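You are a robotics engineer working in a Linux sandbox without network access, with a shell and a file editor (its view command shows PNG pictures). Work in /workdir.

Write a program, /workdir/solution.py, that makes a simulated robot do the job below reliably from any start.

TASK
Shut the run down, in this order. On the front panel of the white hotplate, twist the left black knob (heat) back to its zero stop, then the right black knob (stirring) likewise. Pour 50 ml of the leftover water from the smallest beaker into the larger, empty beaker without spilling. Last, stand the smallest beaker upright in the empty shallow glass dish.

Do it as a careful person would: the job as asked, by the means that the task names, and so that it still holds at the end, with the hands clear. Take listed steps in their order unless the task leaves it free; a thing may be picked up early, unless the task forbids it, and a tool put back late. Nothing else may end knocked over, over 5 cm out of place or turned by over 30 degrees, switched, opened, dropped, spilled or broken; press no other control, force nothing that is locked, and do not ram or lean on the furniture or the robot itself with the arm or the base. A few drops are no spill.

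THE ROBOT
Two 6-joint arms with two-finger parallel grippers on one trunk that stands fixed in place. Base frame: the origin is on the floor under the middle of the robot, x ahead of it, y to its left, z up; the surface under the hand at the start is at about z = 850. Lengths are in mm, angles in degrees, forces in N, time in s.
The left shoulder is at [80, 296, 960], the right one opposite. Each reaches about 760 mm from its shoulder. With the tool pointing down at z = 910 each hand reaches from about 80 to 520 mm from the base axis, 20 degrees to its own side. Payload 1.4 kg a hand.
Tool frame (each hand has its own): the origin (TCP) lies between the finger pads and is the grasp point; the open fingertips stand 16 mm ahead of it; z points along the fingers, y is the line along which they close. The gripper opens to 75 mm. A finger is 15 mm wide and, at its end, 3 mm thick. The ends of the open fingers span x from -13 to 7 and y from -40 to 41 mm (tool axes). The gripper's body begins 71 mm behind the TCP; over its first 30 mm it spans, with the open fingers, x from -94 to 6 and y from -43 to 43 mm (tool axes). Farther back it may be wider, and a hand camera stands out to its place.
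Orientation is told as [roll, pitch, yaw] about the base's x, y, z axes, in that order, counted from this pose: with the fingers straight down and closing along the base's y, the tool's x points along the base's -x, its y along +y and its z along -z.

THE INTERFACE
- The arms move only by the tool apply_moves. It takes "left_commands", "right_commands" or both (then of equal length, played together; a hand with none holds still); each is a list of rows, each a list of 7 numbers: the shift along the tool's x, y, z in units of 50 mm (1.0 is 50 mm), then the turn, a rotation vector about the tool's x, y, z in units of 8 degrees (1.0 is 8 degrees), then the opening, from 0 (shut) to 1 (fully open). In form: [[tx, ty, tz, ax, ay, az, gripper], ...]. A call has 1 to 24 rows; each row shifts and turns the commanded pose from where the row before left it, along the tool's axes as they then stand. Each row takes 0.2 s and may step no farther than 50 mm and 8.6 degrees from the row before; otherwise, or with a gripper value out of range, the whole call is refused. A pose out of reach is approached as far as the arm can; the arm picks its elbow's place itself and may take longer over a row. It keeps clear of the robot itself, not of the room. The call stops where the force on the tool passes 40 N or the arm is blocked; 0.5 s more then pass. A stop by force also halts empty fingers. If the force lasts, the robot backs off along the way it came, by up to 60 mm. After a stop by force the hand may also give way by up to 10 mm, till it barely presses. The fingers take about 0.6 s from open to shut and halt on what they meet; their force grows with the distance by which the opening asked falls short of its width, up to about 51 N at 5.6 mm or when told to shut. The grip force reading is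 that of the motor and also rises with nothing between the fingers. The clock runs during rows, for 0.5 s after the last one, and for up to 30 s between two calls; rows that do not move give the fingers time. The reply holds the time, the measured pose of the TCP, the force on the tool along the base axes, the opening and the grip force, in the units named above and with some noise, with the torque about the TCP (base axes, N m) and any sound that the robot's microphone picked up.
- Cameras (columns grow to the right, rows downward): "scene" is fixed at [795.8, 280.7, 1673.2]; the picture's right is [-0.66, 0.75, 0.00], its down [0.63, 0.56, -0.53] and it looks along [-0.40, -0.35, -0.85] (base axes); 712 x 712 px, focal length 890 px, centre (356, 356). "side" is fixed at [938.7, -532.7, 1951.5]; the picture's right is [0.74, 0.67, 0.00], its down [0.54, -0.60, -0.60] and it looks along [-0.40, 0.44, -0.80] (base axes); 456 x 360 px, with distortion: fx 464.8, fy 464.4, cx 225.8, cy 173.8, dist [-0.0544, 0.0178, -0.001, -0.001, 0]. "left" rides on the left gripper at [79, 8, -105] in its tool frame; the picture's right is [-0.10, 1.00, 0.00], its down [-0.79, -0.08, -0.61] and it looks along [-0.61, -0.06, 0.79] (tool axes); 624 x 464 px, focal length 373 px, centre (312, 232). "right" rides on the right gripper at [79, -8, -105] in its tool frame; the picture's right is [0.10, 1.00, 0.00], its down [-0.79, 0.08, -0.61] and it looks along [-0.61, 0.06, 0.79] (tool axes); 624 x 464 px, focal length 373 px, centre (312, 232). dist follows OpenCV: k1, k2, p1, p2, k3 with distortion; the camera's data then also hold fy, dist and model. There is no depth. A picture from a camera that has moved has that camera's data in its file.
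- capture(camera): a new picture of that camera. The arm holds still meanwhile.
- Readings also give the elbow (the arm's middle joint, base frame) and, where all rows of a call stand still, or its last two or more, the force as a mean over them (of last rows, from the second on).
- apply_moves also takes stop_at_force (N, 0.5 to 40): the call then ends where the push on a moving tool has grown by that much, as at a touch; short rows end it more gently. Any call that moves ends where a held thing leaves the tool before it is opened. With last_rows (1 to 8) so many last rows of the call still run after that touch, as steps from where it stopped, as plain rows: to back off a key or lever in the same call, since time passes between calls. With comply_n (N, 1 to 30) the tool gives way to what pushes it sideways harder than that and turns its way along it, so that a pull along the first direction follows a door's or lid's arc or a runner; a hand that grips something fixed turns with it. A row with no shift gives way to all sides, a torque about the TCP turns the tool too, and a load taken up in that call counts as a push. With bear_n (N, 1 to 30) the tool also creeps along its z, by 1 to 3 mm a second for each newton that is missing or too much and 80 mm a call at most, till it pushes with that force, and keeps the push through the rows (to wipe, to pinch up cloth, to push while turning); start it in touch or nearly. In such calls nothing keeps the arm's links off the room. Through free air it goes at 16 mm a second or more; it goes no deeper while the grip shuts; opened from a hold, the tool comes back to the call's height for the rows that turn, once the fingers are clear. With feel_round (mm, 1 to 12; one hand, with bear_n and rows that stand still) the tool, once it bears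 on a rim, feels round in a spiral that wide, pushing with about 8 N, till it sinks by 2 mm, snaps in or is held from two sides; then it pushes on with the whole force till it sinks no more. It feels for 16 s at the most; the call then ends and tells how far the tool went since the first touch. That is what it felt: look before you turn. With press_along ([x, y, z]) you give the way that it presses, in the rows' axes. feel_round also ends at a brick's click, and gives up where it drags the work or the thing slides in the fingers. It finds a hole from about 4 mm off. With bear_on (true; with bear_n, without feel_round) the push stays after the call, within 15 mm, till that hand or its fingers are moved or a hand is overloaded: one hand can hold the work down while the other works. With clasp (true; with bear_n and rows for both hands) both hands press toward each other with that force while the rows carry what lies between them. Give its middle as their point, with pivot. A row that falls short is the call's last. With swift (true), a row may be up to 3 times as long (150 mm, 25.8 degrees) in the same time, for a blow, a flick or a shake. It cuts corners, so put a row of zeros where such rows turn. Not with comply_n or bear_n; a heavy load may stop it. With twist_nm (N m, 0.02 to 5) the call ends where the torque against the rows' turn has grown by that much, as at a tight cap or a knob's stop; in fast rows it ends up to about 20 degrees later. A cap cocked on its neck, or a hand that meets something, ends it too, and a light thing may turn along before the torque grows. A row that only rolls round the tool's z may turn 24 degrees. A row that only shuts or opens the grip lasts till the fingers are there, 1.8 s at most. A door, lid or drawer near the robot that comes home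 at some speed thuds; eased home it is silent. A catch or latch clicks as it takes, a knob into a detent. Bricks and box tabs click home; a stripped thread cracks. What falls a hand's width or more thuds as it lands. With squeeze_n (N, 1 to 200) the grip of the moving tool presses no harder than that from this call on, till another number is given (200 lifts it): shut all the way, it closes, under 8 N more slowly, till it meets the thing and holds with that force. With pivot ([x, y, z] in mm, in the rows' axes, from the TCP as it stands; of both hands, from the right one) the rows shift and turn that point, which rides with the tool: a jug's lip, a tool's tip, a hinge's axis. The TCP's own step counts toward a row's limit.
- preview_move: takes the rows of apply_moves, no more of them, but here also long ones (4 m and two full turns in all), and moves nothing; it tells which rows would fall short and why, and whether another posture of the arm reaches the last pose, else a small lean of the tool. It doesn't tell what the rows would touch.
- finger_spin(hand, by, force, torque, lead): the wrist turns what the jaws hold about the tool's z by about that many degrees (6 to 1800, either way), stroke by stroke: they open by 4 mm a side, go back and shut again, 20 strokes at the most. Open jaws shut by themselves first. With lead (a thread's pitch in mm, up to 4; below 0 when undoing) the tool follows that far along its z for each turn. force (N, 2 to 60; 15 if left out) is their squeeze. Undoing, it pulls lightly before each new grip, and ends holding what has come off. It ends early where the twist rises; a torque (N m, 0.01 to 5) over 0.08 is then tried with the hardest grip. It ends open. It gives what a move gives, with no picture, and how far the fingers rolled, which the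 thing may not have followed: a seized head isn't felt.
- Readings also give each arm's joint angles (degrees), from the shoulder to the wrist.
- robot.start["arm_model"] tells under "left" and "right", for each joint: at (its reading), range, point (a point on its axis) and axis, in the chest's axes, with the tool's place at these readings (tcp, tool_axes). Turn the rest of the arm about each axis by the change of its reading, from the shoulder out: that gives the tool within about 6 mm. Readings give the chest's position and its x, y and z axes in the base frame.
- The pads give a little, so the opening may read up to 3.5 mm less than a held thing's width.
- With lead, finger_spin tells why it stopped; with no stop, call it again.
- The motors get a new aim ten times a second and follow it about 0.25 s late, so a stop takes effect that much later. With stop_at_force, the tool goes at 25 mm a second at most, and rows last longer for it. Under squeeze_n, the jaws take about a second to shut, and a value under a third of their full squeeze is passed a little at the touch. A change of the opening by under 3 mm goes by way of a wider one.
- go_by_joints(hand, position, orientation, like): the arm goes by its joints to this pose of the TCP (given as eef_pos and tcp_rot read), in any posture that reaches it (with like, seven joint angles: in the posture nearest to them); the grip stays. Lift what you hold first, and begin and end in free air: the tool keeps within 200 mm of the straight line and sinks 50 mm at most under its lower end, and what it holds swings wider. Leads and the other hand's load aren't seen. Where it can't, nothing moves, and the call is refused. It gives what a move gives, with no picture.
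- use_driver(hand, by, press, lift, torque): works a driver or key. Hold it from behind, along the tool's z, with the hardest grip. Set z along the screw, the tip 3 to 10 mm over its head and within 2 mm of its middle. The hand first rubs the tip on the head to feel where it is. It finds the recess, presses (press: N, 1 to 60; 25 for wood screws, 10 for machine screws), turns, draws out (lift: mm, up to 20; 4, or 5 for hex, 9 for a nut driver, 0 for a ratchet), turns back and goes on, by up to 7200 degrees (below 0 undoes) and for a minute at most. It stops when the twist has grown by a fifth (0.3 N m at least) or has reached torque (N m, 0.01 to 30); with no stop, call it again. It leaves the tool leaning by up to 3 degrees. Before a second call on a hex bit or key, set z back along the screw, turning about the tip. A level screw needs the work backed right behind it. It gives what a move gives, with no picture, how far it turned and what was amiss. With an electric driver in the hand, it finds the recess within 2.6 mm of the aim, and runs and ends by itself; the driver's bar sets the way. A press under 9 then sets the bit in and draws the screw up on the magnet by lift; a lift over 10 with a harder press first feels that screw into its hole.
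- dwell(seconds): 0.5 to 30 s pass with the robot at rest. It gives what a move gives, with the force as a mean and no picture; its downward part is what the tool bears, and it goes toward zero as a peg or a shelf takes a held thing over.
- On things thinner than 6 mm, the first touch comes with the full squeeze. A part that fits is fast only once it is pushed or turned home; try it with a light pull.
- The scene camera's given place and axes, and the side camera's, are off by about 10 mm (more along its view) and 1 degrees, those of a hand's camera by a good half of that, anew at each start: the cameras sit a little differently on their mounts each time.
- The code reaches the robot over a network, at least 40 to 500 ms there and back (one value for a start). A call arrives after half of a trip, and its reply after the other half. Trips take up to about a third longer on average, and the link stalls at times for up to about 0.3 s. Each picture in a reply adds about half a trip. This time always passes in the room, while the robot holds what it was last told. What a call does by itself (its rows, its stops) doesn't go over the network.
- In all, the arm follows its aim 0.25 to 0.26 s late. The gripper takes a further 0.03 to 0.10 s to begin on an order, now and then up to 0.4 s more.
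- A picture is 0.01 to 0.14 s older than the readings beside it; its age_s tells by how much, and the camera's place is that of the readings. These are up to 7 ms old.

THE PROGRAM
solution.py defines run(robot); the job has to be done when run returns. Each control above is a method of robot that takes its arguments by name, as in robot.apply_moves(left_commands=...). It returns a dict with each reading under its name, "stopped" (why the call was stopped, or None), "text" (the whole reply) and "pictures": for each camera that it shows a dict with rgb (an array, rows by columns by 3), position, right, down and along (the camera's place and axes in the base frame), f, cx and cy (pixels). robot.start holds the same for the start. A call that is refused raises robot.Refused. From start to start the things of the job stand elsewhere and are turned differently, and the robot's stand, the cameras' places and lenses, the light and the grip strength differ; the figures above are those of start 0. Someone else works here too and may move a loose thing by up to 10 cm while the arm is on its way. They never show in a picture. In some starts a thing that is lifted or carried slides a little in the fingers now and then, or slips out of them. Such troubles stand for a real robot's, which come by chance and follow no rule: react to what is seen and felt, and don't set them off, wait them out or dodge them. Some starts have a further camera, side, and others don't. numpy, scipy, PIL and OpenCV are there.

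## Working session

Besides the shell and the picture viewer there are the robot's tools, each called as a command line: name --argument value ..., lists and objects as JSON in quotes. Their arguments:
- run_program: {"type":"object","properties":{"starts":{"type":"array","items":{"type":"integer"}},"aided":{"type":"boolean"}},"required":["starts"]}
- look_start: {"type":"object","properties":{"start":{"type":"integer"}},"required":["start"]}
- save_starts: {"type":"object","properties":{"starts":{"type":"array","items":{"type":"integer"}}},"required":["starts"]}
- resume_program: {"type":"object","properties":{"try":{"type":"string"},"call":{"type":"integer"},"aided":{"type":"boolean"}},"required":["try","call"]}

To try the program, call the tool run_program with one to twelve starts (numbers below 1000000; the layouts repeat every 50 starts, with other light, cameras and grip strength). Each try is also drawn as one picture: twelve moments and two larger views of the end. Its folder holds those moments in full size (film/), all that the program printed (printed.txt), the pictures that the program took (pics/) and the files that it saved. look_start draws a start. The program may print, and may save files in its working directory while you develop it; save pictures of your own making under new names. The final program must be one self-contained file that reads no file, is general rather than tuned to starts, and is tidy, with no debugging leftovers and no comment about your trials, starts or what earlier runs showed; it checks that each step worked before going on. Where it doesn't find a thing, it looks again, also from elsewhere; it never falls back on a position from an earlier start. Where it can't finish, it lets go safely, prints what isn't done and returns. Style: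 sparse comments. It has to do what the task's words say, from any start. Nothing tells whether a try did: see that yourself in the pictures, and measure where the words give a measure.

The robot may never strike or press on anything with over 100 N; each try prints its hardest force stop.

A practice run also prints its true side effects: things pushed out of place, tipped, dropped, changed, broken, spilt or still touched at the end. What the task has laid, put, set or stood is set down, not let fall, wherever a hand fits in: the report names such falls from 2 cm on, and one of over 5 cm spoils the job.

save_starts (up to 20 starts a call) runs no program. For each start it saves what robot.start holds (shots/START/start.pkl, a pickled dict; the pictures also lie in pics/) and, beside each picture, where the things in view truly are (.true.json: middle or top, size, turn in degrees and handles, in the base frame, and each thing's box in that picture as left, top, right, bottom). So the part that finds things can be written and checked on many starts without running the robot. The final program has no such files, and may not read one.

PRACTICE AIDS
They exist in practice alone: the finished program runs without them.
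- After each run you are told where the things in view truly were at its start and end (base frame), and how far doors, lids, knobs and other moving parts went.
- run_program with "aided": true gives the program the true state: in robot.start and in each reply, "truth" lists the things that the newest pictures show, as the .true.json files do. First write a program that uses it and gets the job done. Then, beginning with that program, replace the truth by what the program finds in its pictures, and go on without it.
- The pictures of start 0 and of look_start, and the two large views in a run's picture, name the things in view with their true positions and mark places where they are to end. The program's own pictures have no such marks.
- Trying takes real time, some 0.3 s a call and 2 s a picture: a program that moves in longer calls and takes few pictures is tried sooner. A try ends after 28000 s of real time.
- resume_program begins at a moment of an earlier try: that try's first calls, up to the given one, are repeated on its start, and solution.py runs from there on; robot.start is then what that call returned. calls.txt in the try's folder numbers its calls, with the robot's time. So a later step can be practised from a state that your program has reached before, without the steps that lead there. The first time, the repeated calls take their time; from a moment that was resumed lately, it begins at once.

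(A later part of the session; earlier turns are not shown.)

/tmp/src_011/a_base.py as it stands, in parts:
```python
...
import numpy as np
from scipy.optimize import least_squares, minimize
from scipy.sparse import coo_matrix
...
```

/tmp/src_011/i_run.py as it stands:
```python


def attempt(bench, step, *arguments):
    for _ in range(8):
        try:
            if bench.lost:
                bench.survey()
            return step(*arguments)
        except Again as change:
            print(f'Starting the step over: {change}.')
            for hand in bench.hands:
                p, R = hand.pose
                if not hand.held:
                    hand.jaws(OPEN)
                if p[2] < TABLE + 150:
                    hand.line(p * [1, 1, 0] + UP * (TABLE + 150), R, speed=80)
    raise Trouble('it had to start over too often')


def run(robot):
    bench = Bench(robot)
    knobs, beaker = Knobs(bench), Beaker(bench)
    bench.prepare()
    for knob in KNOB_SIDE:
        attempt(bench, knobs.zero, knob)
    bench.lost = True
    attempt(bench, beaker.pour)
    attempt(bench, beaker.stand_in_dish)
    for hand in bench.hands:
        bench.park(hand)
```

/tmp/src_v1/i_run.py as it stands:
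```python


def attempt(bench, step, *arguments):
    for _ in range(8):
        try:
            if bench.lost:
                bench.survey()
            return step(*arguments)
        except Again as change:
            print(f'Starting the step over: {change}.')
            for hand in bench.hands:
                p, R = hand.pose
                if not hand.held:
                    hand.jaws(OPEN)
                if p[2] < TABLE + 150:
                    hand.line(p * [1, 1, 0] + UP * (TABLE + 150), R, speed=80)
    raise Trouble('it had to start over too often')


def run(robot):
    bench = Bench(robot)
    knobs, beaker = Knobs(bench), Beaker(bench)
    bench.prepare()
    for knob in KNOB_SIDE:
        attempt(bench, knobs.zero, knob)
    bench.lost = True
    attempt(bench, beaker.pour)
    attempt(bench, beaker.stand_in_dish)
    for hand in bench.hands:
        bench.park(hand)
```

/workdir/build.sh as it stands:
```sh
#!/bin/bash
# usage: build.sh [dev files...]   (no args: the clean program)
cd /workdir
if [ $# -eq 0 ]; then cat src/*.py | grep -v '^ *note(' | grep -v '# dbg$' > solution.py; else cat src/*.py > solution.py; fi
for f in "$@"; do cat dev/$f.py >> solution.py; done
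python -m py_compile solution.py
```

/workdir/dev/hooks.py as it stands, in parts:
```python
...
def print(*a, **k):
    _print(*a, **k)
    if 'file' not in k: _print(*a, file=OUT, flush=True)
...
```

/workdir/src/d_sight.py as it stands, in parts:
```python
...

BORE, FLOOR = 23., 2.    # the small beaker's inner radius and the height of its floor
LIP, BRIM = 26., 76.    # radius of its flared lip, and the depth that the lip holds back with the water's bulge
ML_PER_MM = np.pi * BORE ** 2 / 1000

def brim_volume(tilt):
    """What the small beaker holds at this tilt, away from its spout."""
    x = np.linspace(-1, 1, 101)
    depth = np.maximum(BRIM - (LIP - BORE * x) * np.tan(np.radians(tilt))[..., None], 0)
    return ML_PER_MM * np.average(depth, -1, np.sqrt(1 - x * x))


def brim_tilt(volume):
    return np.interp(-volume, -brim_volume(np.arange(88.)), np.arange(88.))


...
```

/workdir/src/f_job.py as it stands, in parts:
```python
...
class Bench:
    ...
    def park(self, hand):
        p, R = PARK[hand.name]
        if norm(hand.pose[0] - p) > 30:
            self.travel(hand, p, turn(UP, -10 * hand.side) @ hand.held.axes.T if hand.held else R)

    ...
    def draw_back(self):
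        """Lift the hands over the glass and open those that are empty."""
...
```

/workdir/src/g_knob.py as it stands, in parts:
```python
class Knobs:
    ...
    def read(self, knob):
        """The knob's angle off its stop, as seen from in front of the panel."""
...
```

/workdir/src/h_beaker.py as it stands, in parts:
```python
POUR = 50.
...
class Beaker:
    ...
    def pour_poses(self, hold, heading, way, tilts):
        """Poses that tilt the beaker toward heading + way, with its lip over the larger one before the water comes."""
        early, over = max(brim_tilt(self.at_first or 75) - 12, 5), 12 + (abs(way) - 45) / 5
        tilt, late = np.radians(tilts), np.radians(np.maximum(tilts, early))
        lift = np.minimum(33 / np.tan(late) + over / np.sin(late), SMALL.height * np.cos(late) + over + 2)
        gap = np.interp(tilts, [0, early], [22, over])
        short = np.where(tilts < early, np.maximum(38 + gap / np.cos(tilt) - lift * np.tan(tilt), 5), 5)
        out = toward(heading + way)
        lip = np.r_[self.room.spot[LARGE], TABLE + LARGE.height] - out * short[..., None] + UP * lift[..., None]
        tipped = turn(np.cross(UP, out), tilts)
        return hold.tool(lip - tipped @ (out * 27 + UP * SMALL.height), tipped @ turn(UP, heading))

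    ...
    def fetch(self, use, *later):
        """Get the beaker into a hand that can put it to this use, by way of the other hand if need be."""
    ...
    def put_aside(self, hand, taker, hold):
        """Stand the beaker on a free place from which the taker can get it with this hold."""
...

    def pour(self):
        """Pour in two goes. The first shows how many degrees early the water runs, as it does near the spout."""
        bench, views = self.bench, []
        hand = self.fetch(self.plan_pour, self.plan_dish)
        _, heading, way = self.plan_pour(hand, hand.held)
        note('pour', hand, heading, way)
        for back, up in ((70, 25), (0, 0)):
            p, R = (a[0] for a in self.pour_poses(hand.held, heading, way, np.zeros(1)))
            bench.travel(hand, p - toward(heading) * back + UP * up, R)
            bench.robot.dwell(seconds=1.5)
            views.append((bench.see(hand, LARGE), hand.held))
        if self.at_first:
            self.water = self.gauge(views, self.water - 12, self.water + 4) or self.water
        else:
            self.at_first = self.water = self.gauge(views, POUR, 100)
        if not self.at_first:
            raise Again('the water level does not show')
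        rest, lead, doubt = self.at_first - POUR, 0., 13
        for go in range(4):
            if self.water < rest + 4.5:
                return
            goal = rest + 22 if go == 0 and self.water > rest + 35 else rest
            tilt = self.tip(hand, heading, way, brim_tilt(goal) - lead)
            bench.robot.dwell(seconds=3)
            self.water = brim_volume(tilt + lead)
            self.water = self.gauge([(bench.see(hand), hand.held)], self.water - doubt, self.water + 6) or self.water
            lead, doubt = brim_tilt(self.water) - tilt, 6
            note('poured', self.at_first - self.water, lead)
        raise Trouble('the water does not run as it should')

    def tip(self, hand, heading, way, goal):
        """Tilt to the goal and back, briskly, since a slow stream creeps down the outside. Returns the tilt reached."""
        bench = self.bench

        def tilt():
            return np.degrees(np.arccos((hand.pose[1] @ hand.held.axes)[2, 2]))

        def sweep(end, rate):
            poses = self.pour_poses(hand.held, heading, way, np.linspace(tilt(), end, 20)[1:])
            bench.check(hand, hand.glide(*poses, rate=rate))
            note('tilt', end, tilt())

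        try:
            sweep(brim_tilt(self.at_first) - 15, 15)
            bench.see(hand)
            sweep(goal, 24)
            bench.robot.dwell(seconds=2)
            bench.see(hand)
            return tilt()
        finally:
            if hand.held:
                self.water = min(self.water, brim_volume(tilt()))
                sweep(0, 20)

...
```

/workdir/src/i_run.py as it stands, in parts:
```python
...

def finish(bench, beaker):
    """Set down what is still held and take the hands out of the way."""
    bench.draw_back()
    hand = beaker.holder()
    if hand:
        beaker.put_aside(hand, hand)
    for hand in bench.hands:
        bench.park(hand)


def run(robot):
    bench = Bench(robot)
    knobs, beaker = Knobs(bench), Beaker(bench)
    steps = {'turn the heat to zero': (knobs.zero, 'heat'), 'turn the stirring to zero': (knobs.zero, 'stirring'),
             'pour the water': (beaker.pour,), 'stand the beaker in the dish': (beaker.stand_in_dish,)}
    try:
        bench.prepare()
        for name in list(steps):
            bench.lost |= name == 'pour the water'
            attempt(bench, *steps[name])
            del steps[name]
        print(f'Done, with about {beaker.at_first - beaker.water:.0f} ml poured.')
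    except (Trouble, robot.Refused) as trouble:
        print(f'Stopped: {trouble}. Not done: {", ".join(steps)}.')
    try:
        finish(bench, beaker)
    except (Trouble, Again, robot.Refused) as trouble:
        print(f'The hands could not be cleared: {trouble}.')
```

```bash
cd /workdir && cat dev/off.py && cat > /tmp/t2.py <<'E'
import numpy as np
D=np.array([(61.35,31,73.16,10.8),(62.58,31.2,73.72,12.5),(62.55,31.8,73.55,13.5),(61.68,37.2,72.96,16.5),(62.1,37,73.02,19.2),(61.88,41,73.31,19.2),(61.93,41.5,73.19,18),(62.21,40.2,73.76,17.5)])
B=23;K=np.pi*B*B/1000
def V(t,L,H):
    x=np.linspace(-1,1,101)
    d=np.maximum(H-(L-B*x)*np.tan(np.radians(t))[...,None],0)
    return K*np.average(d,-1,np.sqrt(1-x*x))
g=np.arange(0,88,.25)
def T(v,L,H): return np.interp(-v,-V(g,L,H),g)
for L in (19,20,21,22,23,24,25,26):
  for H in (60,62,64,66,69,72,76):
    lead=T(D[:,1],L,H)-D[:,0]; pred=V(D[:,2]+lead,L,H); e=pred-D[:,3]
    print(L,H,'lead',lead.round(1),'e',e.mean().round(1),e.std().round(1),'T68',T(68.,L,H).round(1),T(18.,L,H).round(1))
E
python /tmp/t2.py
```

```text
import pickle,glob,sys,time,os
for f in sorted(glob.glob('/workdir/src/*.py')): exec(open(f).read())
np.set_printoptions(precision=1,suppress=True,linewidth=200)
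def load(run):
    run=glob.glob(f'/workdir/runs/*{run}*')[-1] if not os.path.isdir(run) else run
    return pickle.load(open(run+'/log.pkl','rb'))
def mkview(e):
    v=View(e['pic']); v.C,v.M,v.tool=e['C'],e['M'],e['tool']; v.width=e['width']; v.sure=e['sure']
    v.free=np.unpackbits(e['free'])[:v.gray.size].reshape(v.gray.shape).astype(np.float32); v.cam=e['cam']; v.mount=e['mount']
    return v
NAMES={'small':'small beaker','large':'medium beaker','dish':'petri dish'}
def show(ims,cols=3,path='/workdir/dev/v.png'):
    H=max(i.shape[0] for i in ims); W=max(i.shape[1] for i in ims); out=[]
    for im in ims:
        if im.ndim==2: im=np.dstack([im]*3)
        c=np.zeros((H,W,3),np.uint8); c[:im.shape[0],:im.shape[1]]=np.clip(im,0,255); out.append(c)
    while len(out)%cols: out.append(np.zeros_like(out[0]))
    cv2.imwrite(path,np.vstack([np.hstack(out[i:i+cols]) for i in range(0,len(out),cols)])[:,:,::-1])
def crop(v,P,size=420,gamma=1.5,marks=(),pad=1.25):
    uv=v.project(np.array(P).reshape(-1,3)); c=(uv.min(0)+uv.max(0))/2; r=max((uv.max(0)-uv.min(0)).max()/2*pad,10); k=size/2/r
    A=np.array([[-k,0,size/2+k*c[0]],[0,-k,size/2+k*c[1]]])
    im=cv2.warpAffine(v.rgb,A,(size,size),flags=cv2.INTER_CUBIC); im=(255*(im/255.)**(1/gamma)).astype(np.uint8)
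    for Q,col in marks:
        for u in v.project(np.array(Q).reshape(-1,3)): cv2.circle(im,tuple(np.round((A@np.r_[u,1])*16).astype(int)),14,col,-1,cv2.LINE_AA,4)
    return im
def inhand(e):
    v=View(e['pic']); v.C,v.M=e['mount']; v.free=np.unpackbits(e['free_hand'])[:v.gray.size].reshape(v.gray.shape).astype(np.float32); return v
def note(*a): pass
19 60 lead [7.5 6.2 5.8 3.4 3.1 0.9 0.6 1.1] e 3.5 1.2 T68 45.1 77.9
19 62 lead [8.8 7.4 7.1 4.8 4.5 2.5 2.1 2.6] e 2.8 1.2 T68 48.0 78.7
19 64 lead [9.9 8.6 8.3 6.1 5.8 3.9 3.5 4. ] e 2.1 1.2 T68 50.5 79.5
19 66 lead [11.   9.6  9.3  7.3  7.   5.2  4.9  5.2] e 1.4 1.2 T68 52.9 80.2
19 69 lead [12.4 11.1 10.8  9.   8.7  6.9  6.7  7. ] e 0.3 1.1 T68 55.9 81.1
19 72 lead [13.7 12.4 12.1 10.5 10.1  8.5  8.3  8.6] e -0.7 1.1 T68 58.6 81.9
19 76 lead [15.2 13.9 13.7 12.2 11.9 10.4 10.2 10.4] e -1.8 1.4 T68 61.6 82.9
20 60 lead [ 5.9  4.5  4.2  1.8  1.5 -0.6 -0.9 -0.4] e 3.1 1.2 T68 43.7 76.0
20 62 lead [7.2 5.8 5.5 3.3 3.  1.  0.7 1.1] e 2.4 1.2 T68 46.5 76.9
20 64 lead [8.3 7.  6.7 4.6 4.3 2.4 2.1 2.5] e 1.6 1.2 T68 49.1 77.7
20 66 lead [9.4 8.1 7.8 5.8 5.5 3.7 3.4 3.8] e 0.8 1.2 T68 51.4 78.4
20 69 lead [10.9  9.6  9.3  7.5  7.2  5.5  5.2  5.6] e -0.3 1.1 T68 54.5 79.4
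20 72 lead [12.2 10.9 10.7  9.1  8.7  7.2  6.9  7.2] e -1.5 1.1 T68 57.2 80.2
20 76 lead [13.8 12.5 12.3 10.9 10.5  9.1  8.8  9.1] e -3.1 1.1 T68 60.3 81.2
21 60 lead [ 4.4  3.   2.7  0.4  0.1 -2.  -2.3 -1.8] e 2.8 1.2 T68 42.3 74.3
21 62 lead [ 5.7  4.3  4.   1.8  1.5 -0.4 -0.7 -0.3] e 2.0 1.2 T68 45.1 75.2
21 64 lead [6.9 5.5 5.2 3.2 2.9 1.  0.7 1.1] e 1.3 1.2 T68 47.7 76.0
21 66 lead [8.  6.6 6.3 4.4 4.1 2.3 2.1 2.4] e 0.5 1.2 T68 50.1 76.8
21 69 lead [9.5 8.2 7.9 6.2 5.8 4.2 3.9 4.2] e -0.7 1.1 T68 53.2 77.8
21 72 lead [10.9  9.5  9.3  7.7  7.4  5.8  5.6  5.9] e -2.0 1.1 T68 56.0 78.7
21 76 lead [12.5 11.2 10.9  9.6  9.2  7.8  7.6  7.8] e -3.6 1.1 T68 59.1 79.8
22 60 lead [ 2.9  1.6  1.2 -1.  -1.3 -3.3 -3.6 -3.2] e 2.5 1.2 T68 40.9 72.7
22 62 lead [ 4.2  2.9  2.6  0.5  0.2 -1.8 -2.1 -1.7] e 1.7 1.2 T68 43.8 73.6
22 64 lead [ 5.5  4.1  3.8  1.8  1.5 -0.3 -0.6 -0.2] e 1.0 1.2 T68 46.4 74.5
22 66 lead [6.6 5.3 5.  3.1 2.8 1.  0.7 1.1] e 0.2 1.2 T68 48.7 75.3
22 69 lead [8.1 6.8 6.6 4.9 4.5 2.9 2.6 2.9] e -1.0 1.1 T68 51.9 76.4
22 72 lead [9.5 8.2 8.  6.4 6.1 4.6 4.3 4.6] e -2.2 1.1 T68 54.7 77.3
22 76 lead [11.2  9.9  9.7  8.3  8.   6.6  6.4  6.6] e -3.9 1.1 T68 57.9 78.5
23 60 lead [ 1.5  0.2 -0.1 -2.3 -2.6 -4.6 -4.9 -4.5] e 2.2 1.2 T68 39.7 71.2
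23 62 lead [ 2.9  1.5  1.2 -0.8 -1.1 -3.  -3.3 -2.9] e 1.5 1.2 T68 42.5 72.1
23 64 lead [ 4.1  2.8  2.5  0.5  0.2 -1.6 -1.9 -1.5] e 0.7 1.2 T68 45.1 73.0
23 66 lead [ 5.3  3.9  3.7  1.8  1.5 -0.2 -0.5 -0.2] e -0.0 1.1 T68 47.5 73.9
23 69 lead [6.9 5.5 5.3 3.6 3.3 1.7 1.4 1.7] e -1.2 1.1 T68 50.7 75.0
23 72 lead [8.3 7.  6.7 5.2 4.9 3.4 3.1 3.4] e -2.4 1.1 T68 53.5 76.0
23 76 lead [10.   8.7  8.5  7.1  6.8  5.4  5.2  5.4] e -4.1 1.0 T68 56.8 77.2
24 60 lead [ 0.2 -1.1 -1.4 -3.6 -3.9 -5.8 -6.1 -5.7] e 2.0 1.2 T68 38.5 69.7
24 62 lead [ 1.6  0.2 -0.1 -2.1 -2.4 -4.2 -4.5 -4.2] e 1.3 1.2 T68 41.3 70.7
24 64 lead [ 2.8  1.5  1.2 -0.7 -1.  -2.8 -3.1 -2.7] e 0.5 1.2 T68 43.9 71.7
24 66 lead [ 4.   2.7  2.4  0.6  0.3 -1.4 -1.7 -1.4] e -0.2 1.1 T68 46.3 72.5
24 69 lead [5.6 4.3 4.  2.4 2.1 0.5 0.2 0.5] e -1.4 1.1 T68 49.5 73.7
24 72 lead [7.1 5.8 5.5 4.  3.7 2.2 2.  2.2] e -2.6 1.1 T68 52.3 74.7
24 76 lead [8.8 7.5 7.3 6.  5.7 4.3 4.1 4.3] e -4.2 1.0 T68 55.6 76.0
25 60 lead [-1.  -2.4 -2.7 -4.8 -5.1 -7.  -7.3 -6.9] e 1.7 1.2 T68 37.4 68.4
25 62 lead [ 0.3 -1.  -1.3 -3.3 -3.6 -5.4 -5.7 -5.3] e 1.0 1.2 T68 40.1 69.4
25 64 lead [ 1.6  0.3 -0.  -1.9 -2.2 -3.9 -4.2 -3.9] e 0.3 1.1 T68 42.7 70.3
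25 66 lead [ 2.8  1.5  1.2 -0.6 -0.9 -2.6 -2.8 -2.5] e -0.4 1.1 T68 45.1 71.2
25 69 lead [ 4.4  3.1  2.9  1.3  0.9 -0.6 -0.9 -0.6] e -1.5 1.1 T68 48.3 72.4
25 72 lead [5.9 4.6 4.4 2.9 2.6 1.1 0.9 1.1] e -2.7 1.1 T68 51.2 73.5
25 76 lead [7.7 6.4 6.2 4.9 4.6 3.2 3.  3.2] e -4.3 1.0 T68 54.5 74.9
26 60 lead [-2.2 -3.6 -3.9 -5.9 -6.2 -8.1 -8.4 -8. ] e 1.5 1.2 T68 36.3 67.0
26 62 lead [-0.9 -2.2 -2.5 -4.4 -4.7 -6.5 -6.8 -6.5] e 0.8 1.1 T68 39.0 68.1
26 64 lead [ 0.4 -0.9 -1.2 -3.  -3.3 -5.1 -5.3 -5. ] e 0.1 1.1 T68 41.6 69.1
26 66 lead [ 1.6  0.3  0.  -1.7 -2.  -3.7 -3.9 -3.6] e -0.6 1.1 T68 44.0 70.0
26 69 lead [ 3.3  2.   1.7  0.1 -0.2 -1.7 -2.  -1.7] e -1.7 1.1 T68 47.2 71.3
26 72 lead [ 4.8  3.5  3.3  1.8  1.5  0.  -0.2  0. ] e -2.8 1.1 T68 50.1 72.4
26 76 lead [6.6 5.3 5.1 3.8 3.5 2.2 1.9 2.1] e -4.4 1.0 T68 53.5 73.7
```

```bash
cd /workdir && python - <<'E'
import re
p='src/d_sight.py'; s=open(p).read()
s=s.replace("""BORE, FLOOR = 23., 2.    # the small beaker's inner radius and the height of its floor
LIP, BRIM = 26., 76.    # radius of its flared lip, and the depth that the lip holds back with the water's bulge
""","""BORE, FLOOR, BRIM = 23., 2., 66.    # the small beaker's inner radius, the height of its floor, and its depth
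""")
s=s.replace("BRIM - (LIP - BORE * x) * np.tan","BRIM - BORE * (1 - x) * np.tan")
open(p,'w').write(s)
p='src/h_beaker.py'; s=open(p).read()
s=s.replace("max(brim_tilt(self.at_first or 75) - 12, 5)","max(brim_tilt(self.at_first or 72) - 10, 5)")
s=s.replace("sweep(brim_tilt(self.at_first) - 15, 15)","sweep(brim_tilt(self.at_first) - 10, 15)")
s=s.replace("""        bench, views = self.bench, []
        hand = self.fetch(self.plan_pour, self.plan_dish)
""","""        bench, views = self.bench, []
        if self.poured_enough():
            return
        hand = self.fetch(self.plan_pour, self.plan_dish)
""")
s=s.replace("""            if self.water < rest + 4.5:
                return
""","""            if self.poured_enough():
                return
""")
s=s.replace("""    def pour(self):
""","""    def poured_enough(self):
        return self.at_first and self.at_first - self.water > POUR - 4

    def pour(self):
""")
open(p,'w').write(s)
E
sed -n '/def poured_enough/,/def stand_in_dish/p' src/h_beaker.py
```

```text
    def poured_enough(self):
        return self.at_first and self.at_first - self.water > POUR - 4

    def pour(self):
        """Pour in two goes. The first shows how many degrees early the water runs, as it does near the spout."""
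        bench, views = self.bench, []
        if self.poured_enough():
            return
        hand = self.fetch(self.plan_pour, self.plan_dish)
        _, heading, way = self.plan_pour(hand, hand.held)
        note('pour', hand, heading, way)
        for back, up in ((70, 25), (0, 0)):
            p, R = (a[0] for a in self.pour_poses(hand.held, heading, way, np.zeros(1)))
            bench.travel(hand, p - toward(heading) * back + UP * up, R)
            bench.robot.dwell(seconds=1.5)
            views.append((bench.see(hand, LARGE), hand.held))
        if self.at_first:
            self.water = self.gauge(views, self.water - 12, self.water + 4) or self.water
        else:
            self.at_first = self.water = self.gauge(views, POUR, 100)
        if not self.at_first:
            raise Again('the water level does not show')
        rest, lead, doubt = self.at_first - POUR, 0., 13
        for go in range(4):
            if self.poured_enough():
                return
            goal = rest + 22 if go == 0 and self.water > rest + 35 else rest
            tilt = self.tip(hand, heading, way, brim_tilt(goal) - lead)
            bench.robot.dwell(seconds=3)
            self.water = brim_volume(tilt + lead)
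            self.water = self.gauge([(bench.see(hand), hand.held)], self.water - doubt, self.water + 6) or self.water
            lead, doubt = brim_tilt(self.water) - tilt, 6
            note('poured', self.at_first - self.water, lead)
        raise Trouble('the water does not run as it should')

    def tip(self, hand, heading, way, goal):
        """Tilt to the goal and back, briskly, since a slow stream creeps down the outside. Returns the tilt reached."""
        bench = self.bench

        def tilt():
            return np.degrees(np.arccos((hand.pose[1] @ hand.held.axes)[2, 2]))

        def sweep(end, rate):
            poses = self.pour_poses(hand.held, heading, way, np.linspace(tilt(), end, 20)[1:])
            bench.check(hand, hand.glide(*poses, rate=rate))
            note('tilt', end, tilt())

        try:
            sweep(brim_tilt(self.at_first) - 10, 15)
            bench.see(hand)
            sweep(goal, 24)
            bench.robot.dwell(seconds=2)
            bench.see(hand)
            return tilt()
        finally:
            if hand.held:
                self.water = min(self.water, brim_volume(tilt()))
                sweep(0, 20)

    def stand_in_dish(self):
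```

```bash
cd /workdir && python - <<'E'
p='src/i_run.py'; s=open(p).read()
old=s[s.index("def finish"):s.index("def run(robot)")]
new='''def finish(bench, beaker):
    """Set down what is still held and take the hands out of the way."""
    for _ in range(4):
        try:
            bench.draw_back()
            holder = beaker.holder()
            if holder:
                beaker.put_aside(holder, holder, holder.held)
            for hand in bench.hands:
                bench.park(hand)
            return
        except Again as change:
            print(f'Clearing the hands anew: {change}.')


'''
s=s.replace(old,new).replace("except (Trouble, Again, robot.Refused) as trouble:\n        print(f'The hands","except (Trouble, robot.Refused) as trouble:\n        print(f'The hands")
open(p,'w').write(s)
p='src/a_base.py'; s=open(p).read()
s=s.replace("import least_squares, minimize","import least_squares")
open(p,'w').write(s)
E
grep -n minimize src/*.py; ./build.sh hooks x3 x4; ls runs | tail -3
```

```text
015_start181
015_start186
015_start189
```

run_program --starts '[18,31,0,4]' --aided true

```text
start 18: the program ran to its end; ended at 172 s after 78 calls; force stops 0; side effects: spilled 51 ml or g; something was spilt; picture: runs/016_start18/film.png
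truly, at the start (base frame, mm): heat knob middle [664.0, 188.0, 922.0], turned to 90.0 degrees (shut 0.0, open 280.0); stirring speed knob middle [664.0, 142.0, 922.0], turned to 90.0 degrees (shut 0.0, open 280.0); small beaker middle [570.0, 131.0, 886.0], turned 37.0 degrees; medium beaker middle [472.0, -91.0, 898.0], turned -1.0 degrees; petri dish middle [420.0, 50.0, 857.0], turned 142.0 degrees; red crocodile clip middle [621.0, -471.0, 855.0], turned 0.0 degrees; purge tube connector middle [732.0, 165.0, 1019.0], turned -90.0 degrees; hotplate stirrer middle [758.0, 165.0, 1051.0], turned -90.0 degrees; paper strip middle [798.0, -318.0, 850.0], its own corners [[768.0, -46.0, 850.0], [769.0, -590.0, 850.0], [827.0, -590.0, 850.0], [826.0, -46.0, 850.0]], 100% lying open; purge tube middle [765.0, 212.0, 1036.0]; cell stand middle [800.0, 168.0, 953.0], turned -90.0 degrees; vent tube connector middle [798.0, 202.0, 1004.0], turned -90.0 degrees; vent tube middle [802.0, 248.0, 1028.0]; glass cell middle [811.0, 158.0, 988.0], turned -90.0 degrees; cell cap middle [798.0, 165.0, 1024.0], turned -90.0 degrees
truly, at the end (base frame, mm): heat knob middle [664.0, 188.0, 922.0], turned to 90.0 degrees (shut 0.0, open 280.0); stirring speed knob middle [664.0, 142.0, 922.0], turned to 90.0 degrees (shut 0.0, open 280.0); small beaker middle [415.0, 52.0, 890.0], turned 16.0 degrees; medium beaker middle [479.0, -97.0, 898.0], turned -2.0 degrees; petri dish middle [420.0, 50.0, 857.0], turned 141.0 degrees; red crocodile clip middle [621.0, -471.0, 855.0], turned 0.0 degrees; purge tube connector middle [732.0, 165.0, 1019.0], turned -90.0 degrees
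truly, parts that move: heat knob turns from 0 (shut) to 280 (open) degrees: 90 at the start, 90 to 90 on the way, 90 at the end; stirring speed knob turns from 0 (shut) to 280 (open) degrees: 90 at the start, 90 to 90 on the way, 90 at the end; boss head clamp slides from -40 (shut) to 60 (open) mm: -20 at the start, -20 to -20 on the way, -20 at the end; clamp thumb screw turns from 0 (shut) to 180 (open) degrees: 0 at the start, 0 to 0 on the way, 0 at the end
water 67.5 18.56839853376109

start 31: the program ran to its end; ended at 148 s after 85 calls; force stops 0; side effects: spilled 52 ml or g; something was spilt; picture: runs/016_start31/film.png
truly, at the start (base frame, mm): heat knob middle [664.0, 188.0, 922.0], turned to 90.0 degrees (shut 0.0, open 280.0); stirring speed knob middle [664.0, 142.0, 922.0], turned to 90.0 degrees (shut 0.0, open 280.0); small beaker middle [462.0, 0.0, 886.0], turned 90.0 degrees; medium beaker middle [556.0, -139.0, 898.0], turned -72.0 degrees; petri dish middle [466.0, 126.0, 857.0], turned 94.0 degrees; red crocodile clip middle [621.0, -471.0, 855.0], turned 0.0 degrees; purge tube connector middle [732.0, 165.0, 1019.0], turned -90.0 degrees; hotplate stirrer middle [758.0, 165.0, 1051.0], turned -90.0 degrees; paper strip middle [798.0, -318.0, 850.0], its own corners [[768.0, -46.0, 850.0], [769.0, -590.0, 850.0], [827.0, -590.0, 850.0], [826.0, -46.0, 850.0]], 100% lying open; purge tube middle [765.0, 212.0, 1036.0]; cell stand middle [800.0, 168.0, 953.0], turned -90.0 degrees; glass cell middle [811.0, 158.0, 988.0], turned -90.0 degrees; cell cap middle [798.0, 165.0, 1024.0], turned -90.0 degrees
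truly, at the end (base frame, mm): heat knob middle [664.0, 188.0, 922.0], turned to 90.0 degrees (shut 0.0, open 280.0); stirring speed knob middle [664.0, 142.0, 922.0], turned to 90.0 degrees (shut 0.0, open 280.0); small beaker middle [464.0, 122.0, 890.0], turned 99.0 degrees; medium beaker middle [556.0, -139.0, 898.0], turned -72.0 degrees; petri dish middle [466.0, 126.0, 857.0], turned 94.0 degrees; purge tube connector middle [732.0, 165.0, 1019.0], turned -90.0 degrees; red crocodile clip middle [621.0, -471.0, 855.0], turned 0.0 degrees; purge tube middle [765.0, 212.0, 1036.0]
truly, parts that move: heat knob turns from 0 (shut) to 280 (open) degrees: 90 at the start, 90 to 90 on the way, 90 at the end; stirring speed knob turns from 0 (shut) to 280 (open) degrees: 90 at the start, 90 to 90 on the way, 90 at the end; boss head clamp slides from -40 (shut) to 60 (open) mm: -20 at the start, -20 to -20 on the way, -20 at the end; clamp thumb screw turns from 0 (shut) to 180 (open) degrees: 0 at the start, 0 to 0 on the way, 0 at the end
water 67.0 17.30781627981352

start 0: the program ran to its end; ended at 139 s after 82 calls; force stops 0; side effects: spilled 49 ml or g; something was spilt; picture: runs/016_start0/film.png
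truly, at the start (base frame, mm): heat knob middle [664.0, 138.0, 922.0], turned to 90.0 degrees (shut 0.0, open 280.0); stirring speed knob middle [664.0, 92.0, 922.0], turned to 90.0 degrees (shut 0.0, open 280.0); small beaker middle [510.0, -155.0, 886.0], turned -95.0 degrees; medium beaker middle [529.0, -276.0, 898.0], turned 82.0 degrees; petri dish middle [511.0, -29.0, 857.0], turned 8.0 degrees; purge tube connector middle [732.0, 115.0, 1019.0], turned -90.0 degrees; hotplate stirrer middle [758.0, 115.0, 1051.0], turned -90.0 degrees; paper strip middle [798.0, -368.0, 850.0], its own corners [[768.0, -96.0, 850.0], [769.0, -640.0, 850.0], [827.0, -640.0, 850.0], [826.0, -96.0, 850.0]], 100% lying open; purge tube middle [765.0, 162.0, 1036.0]; cell stand middle [800.0, 118.0, 953.0], turned -90.0 degrees; glass cell middle [811.0, 108.0, 988.0], turned -90.0 degrees; vent tube middle [802.0, 198.0, 1028.0]; cell cap middle [798.0, 115.0, 1024.0], turned -90.0 degrees
truly, at the end (base frame, mm): heat knob middle [664.0, 138.0, 922.0], turned to 90.0 degrees (shut 0.0, open 280.0); stirring speed knob middle [664.0, 92.0, 922.0], turned to 90.0 degrees (shut 0.0, open 280.0); small beaker middle [507.0, -32.0, 890.0], turned -62.0 degrees; medium beaker middle [529.0, -276.0, 898.0], turned 82.0 degrees; petri dish middle [511.0, -29.0, 857.0], turned 7.0 degrees; purge tube connector middle [732.0, 115.0, 1019.0], turned -90.0 degrees
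truly, parts that move: heat knob turns from 0 (shut) to 280 (open) degrees: 90 at the start, 90 to 90 on the way, 90 at the end; stirring speed knob turns from 0 (shut) to 280 (open) degrees: 90 at the start, 90 to 90 on the way, 90 at the end; clamp thumb screw turns from 0 (shut) to 180 (open) degrees: 0 at the start, 0 to 0 on the way, 0 at the end; boss head clamp slides from -40 (shut) to 60 (open) mm: -20 at the start, -20 to -20 on the way, -20 at the end
water 68.0 18.661672016789396

start 4: the program ran to its end; ended at 170 s after 85 calls; force stops 0; side effects: spilled 51 ml or g; something was spilt; picture: runs/016_start4/film.png
truly, at the start (base frame, mm): heat knob middle [614.0, 238.0, 922.0], turned to 90.0 degrees (shut 0.0, open 280.0); stirring speed knob middle [614.0, 192.0, 922.0], turned to 90.0 degrees (shut 0.0, open 280.0); small beaker middle [515.0, 14.0, 886.0], turned 37.0 degrees; medium beaker middle [501.0, -197.0, 898.0], turned -64.0 degrees; petri dish middle [384.0, 56.0, 857.0], turned 149.0 degrees; purge tube connector middle [682.0, 215.0, 1019.0], turned -90.0 degrees; hotplate stirrer middle [708.0, 215.0, 1051.0], turned -90.0 degrees; paper strip middle [748.0, -268.0, 850.0], its own corners [[718.0, 4.0, 850.0], [719.0, -540.0, 850.0], [777.0, -540.0, 850.0], [776.0, 4.0, 850.0]], 100% lying open; purge tube middle [715.0, 262.0, 1036.0]; cell stand middle [750.0, 218.0, 953.0], turned -90.0 degrees; glass cell middle [761.0, 208.0, 988.0], turned -90.0 degrees; vent tube middle [752.0, 298.0, 1028.0]; cell cap middle [748.0, 215.0, 1024.0], turned -90.0 degrees; red lead middle [645.0, -612.0, 852.0]; rinse beaker middle [802.0, 350.0, 895.0], turned -108.0 degrees
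truly, at the end (base frame, mm): heat knob middle [614.0, 238.0, 922.0], turned to 90.0 degrees (shut 0.0, open 280.0); stirring speed knob middle [614.0, 192.0, 922.0], turned to 90.0 degrees (shut 0.0, open 280.0); small beaker middle [380.0, 52.0, 890.0], turned 51.0 degrees; medium beaker middle [501.0, -197.0, 898.0], turned -64.0 degrees; petri dish middle [384.0, 56.0, 857.0], turned 149.0 degrees; purge tube connector middle [682.0, 215.0, 1019.0], turned -90.0 degrees; purge tube middle [715.0, 262.0, 1036.0]; hotplate stirrer middle [708.0, 215.0, 1051.0], turned -90.0 degrees; cell cap middle [748.0, 215.0, 1024.0], turned -90.0 degrees; vent tube connector middle [748.0, 252.0, 1004.0], turned -90.0 degrees; glass cell middle [761.0, 208.0, 988.0], turned -90.0 degrees
truly, parts that move: heat knob turns from 0 (shut) to 280 (open) degrees: 90 at the start, 90 to 90 on the way, 90 at the end; stirring speed knob turns from 0 (shut) to 280 (open) degrees: 90 at the start, 90 to 90 on the way, 90 at the end; boss head clamp slides from -40 (shut) to 60 (open) mm: -20 at the start, -20 to -20 on the way, -20 at the end; clamp thumb screw turns from 0 (shut) to 180 (open) degrees: 0 at the start, 0 to 0 on the way, 0 at the end
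water 66.75 16.856499273114345
```

```bash
cd /workdir && grep -n -B6 -A3 "TRUTH MOVED medium" runs/016_start18/trace.txt | cut -c1-220 | head -60; for s in 18 31 0 4; do echo == $s; grep -E "poured|level|pour |Starting" runs/016_start$s/trace.txt; done; grep -h "watch" runs/016_start*/trace.txt | awk '{print}' | cut -c1-100 | head -50
```

```text
79-  track larger beaker [475. -95.] c 0.36 seen 0.23 err [ 2. -3.] 
80-      c48 t104.4 left rows 8 p [414.3 -88.6 991.7] qerr [ 0.1  0.7  0.1 -0.2  0.4  0.2] bias [ 0.   0.5  0.1  0.2  0.1 -0.1] F [0.5 0.1 0.2] w 51.0
81-  tilt 62.39 62.00
82-[22] c50 t107 look left sure True score 84 jump [ 0.6  0.7 -0.7] [-0.2  0.2  0.1] tcp [414.8 -88.1 991.3]
83-  hold Hold(40.8,0,[  1.4  -2.  -39.1]) 0.37 centre [415.7 -86.3 987.4] tilt 61.69 err [ 1.7 -5.3 -3.6] true tilt 59
84-  track larger beaker [474.  -95.5] c 0.57 seen 0.53 err [ 1.  -3.5] 
85:  TRUTH MOVED medium beaker [473.0, -92.0, 898.0] [476.0, -95.0, 898.0] call 51
86-      c51 t113.4 left rows 18 p [443.7 -57.7 983.1] qerr [-0.1  0.1  0.9  0.3 -0.2 -0.1] bias [0.  0.7 0.1 0.1 0.2 0. ] F [ 3.1 -1.5  1.5] w 51.0
87-  tilt 0 1.24
88-[23] c53 t117 look left sure True score 58 jump [ 0.1 -0.9  0.2] [-0.  -0.3 -0.4] tcp [443.  -58.7 983.4]
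== 18
  pour left -83.60 -45
  level [(67.5, 0.69), (61.5, 0.26), (77.0, 0.18), (50.0, 0.02)]
  level [(45.0, 0.61), (28.2, 0.1), (35.2, 0.09)]
  poured 22.54 -1.90
  level [(18.6, 0.72)]
  poured 48.93 -2.35
== 31
  pour right 37.64 45
  level [(67.0, 0.74), (51.2, -0.08), (56.5, -0.21), (79.0, -0.27)]
  level [(33.6, 0.69), (44.9, 0.34), (40.4, 0.22), (26.4, -0.06)]
  poured 33.36 2.83
  level [(17.3, 0.64), (22.6, -0.19)]
  poured 49.69 2.52
== 0
  pour right 12.90 45
  level [(68.0, 0.87), (99.8, 0.07), (50.5, -0.06), (77.5, -0.08)]
  level [(39.1, 0.8), (28.8, 0.5)]
  poured 28.93 0.72
  level [(18.7, 0.8)]
  poured 49.34 0.27
== 4
  pour right 22.76 45
  level [(66.8, 0.82), (50.0, -0.07), (77.5, -0.18), (99.8, -0.23)]
  level [(37.9, 0.8), (28.9, 0.22), (45.2, 0.22), (26.4, 0.19)]
  poured 28.82 0.73
  level [(16.9, 0.76), (22.6, -0.08)]
  poured 49.89 0.73
  watch larger beaker True [-14.5 -11.5] 0.47 None 1.00
  watch small beaker True [-13.5 -11. ] 0.49 None 1.00
  watch dish True [-11. -12.] 0.70 None 1.00
  watch larger beaker False [-14.5 -11.5] 0.48 0.47 1.00
  watch small beaker False [-13.5 -11. ] 0.47 0.49 1.00
  watch dish False [-10.5 -12. ] 0.62 0.70 1.00
  watch larger beaker False [-14.5 -11.5] 0.48 0.47 1.00
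  watch small beaker False [-17. -10.] 0.49 0.49 1.00
  watch dish False [-12.  -11.5] 0.53 0.70 1.00
  watch larger beaker False [-14.5 -11.5] 0.48 0.47 1.00
  watch small beaker False [-18.  -8.] 0.50 0.49 0.65
  watch dish False [-12.  -11.5] 0.50 0.70 1.00
  watch larger beaker False [-14.5 -11.5] 0.42 0.47 0.55
  watch dish False [-11.5 -11.5] 0.52 0.70 1.00
  watch larger beaker False [-14.5 -11.5] 0.47 0.47 1.00
  watch dish False [-11. -12.] 0.68 0.70 1.00
  watch larger beaker False [-14.5 -11.5] 0.48 0.47 1.00
  watch dish False [-11. -12.] 0.70 0.70 1.00
  watch larger beaker False [-14. -11.] 0.47 0.47 1.00
  watch dish False [-11. -12.] 0.70 0.70 1.00
  watch larger beaker False [-14.5 -11.5] 0.48 0.47 1.00
  watch dish False [-11.5 -11.5] 0.70 0.70 1.00
  watch larger beaker False [-14.5 -12. ] 0.47 0.47 1.00
  watch dish False [-11. -12.] 0.68 0.70 1.00
  watch larger beaker False [-14.5 -11.5] 0.47 0.47 1.00
  watch dish False [-10.5 -12.5] 0.49 0.70 1.00
  watch larger beaker False [-14.5 -11.5] 0.48 0.47 1.00
  watch dish False [-14.5 -12. ] 0.56 0.70 0.92
  watch larger beaker False [-14.5 -11.5] 0.48 0.47 1.00
  watch dish False [-14. -15.] -0.10 0.70 0.00
  watch larger beaker True [ 4.5 -0.5] 0.75 None 0.93
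  watch small beaker True [ 3.5 -2. ] 0.67 None 1.00
  watch dish True [ 6. -5.] 0.36 None 1.00
  watch larger beaker False [ 4.5 -0.5] 0.75 0.75 0.93
  watch small beaker False [ 3.5 -1.5] 0.66 0.67 1.00
  watch dish False [ 6. -5.] 0.37 0.36 1.00
  watch larger beaker False [ 4.5 -0.5] 0.75 0.75 0.93
  watch small beaker False [ 5. -1.] 0.64 0.67 1.00
  watch dish False [ 6. -5.] 0.38 0.36 1.00
  watch larger beaker False [ 4.5 -0.5] 0.76 0.75 0.93
  watch small beaker False [2.5 1. ] 0.54 0.67 0.60
  watch dish False [ 6. -5.] 0.36 0.36 1.00
  watch larger beaker False [ 4.5 -0.5] 0.75 0.75 0.93
  watch dish False [ 6.  -6.5] 0.37 0.36 1.00
  watch larger beaker False [ 4.5 -0.5] 0.75 0.75 0.93
  watch dish False [ 5.5 -7.5] 0.33 0.36 1.00
  watch larger beaker False [ 4.5 -0.5] 0.76 0.75 0.93
  watch dish False [ 6.5 -4.5] 0.36 0.36 0.76
  watch larger beaker False [ 8.5 -4.5] 0.35 0.75 0.60
  watch dish False [ 5. -4.] 0.34 0.36 0.43
```

```bash
cd /workdir && ./build.sh hooks
```

```text
(no output)
```

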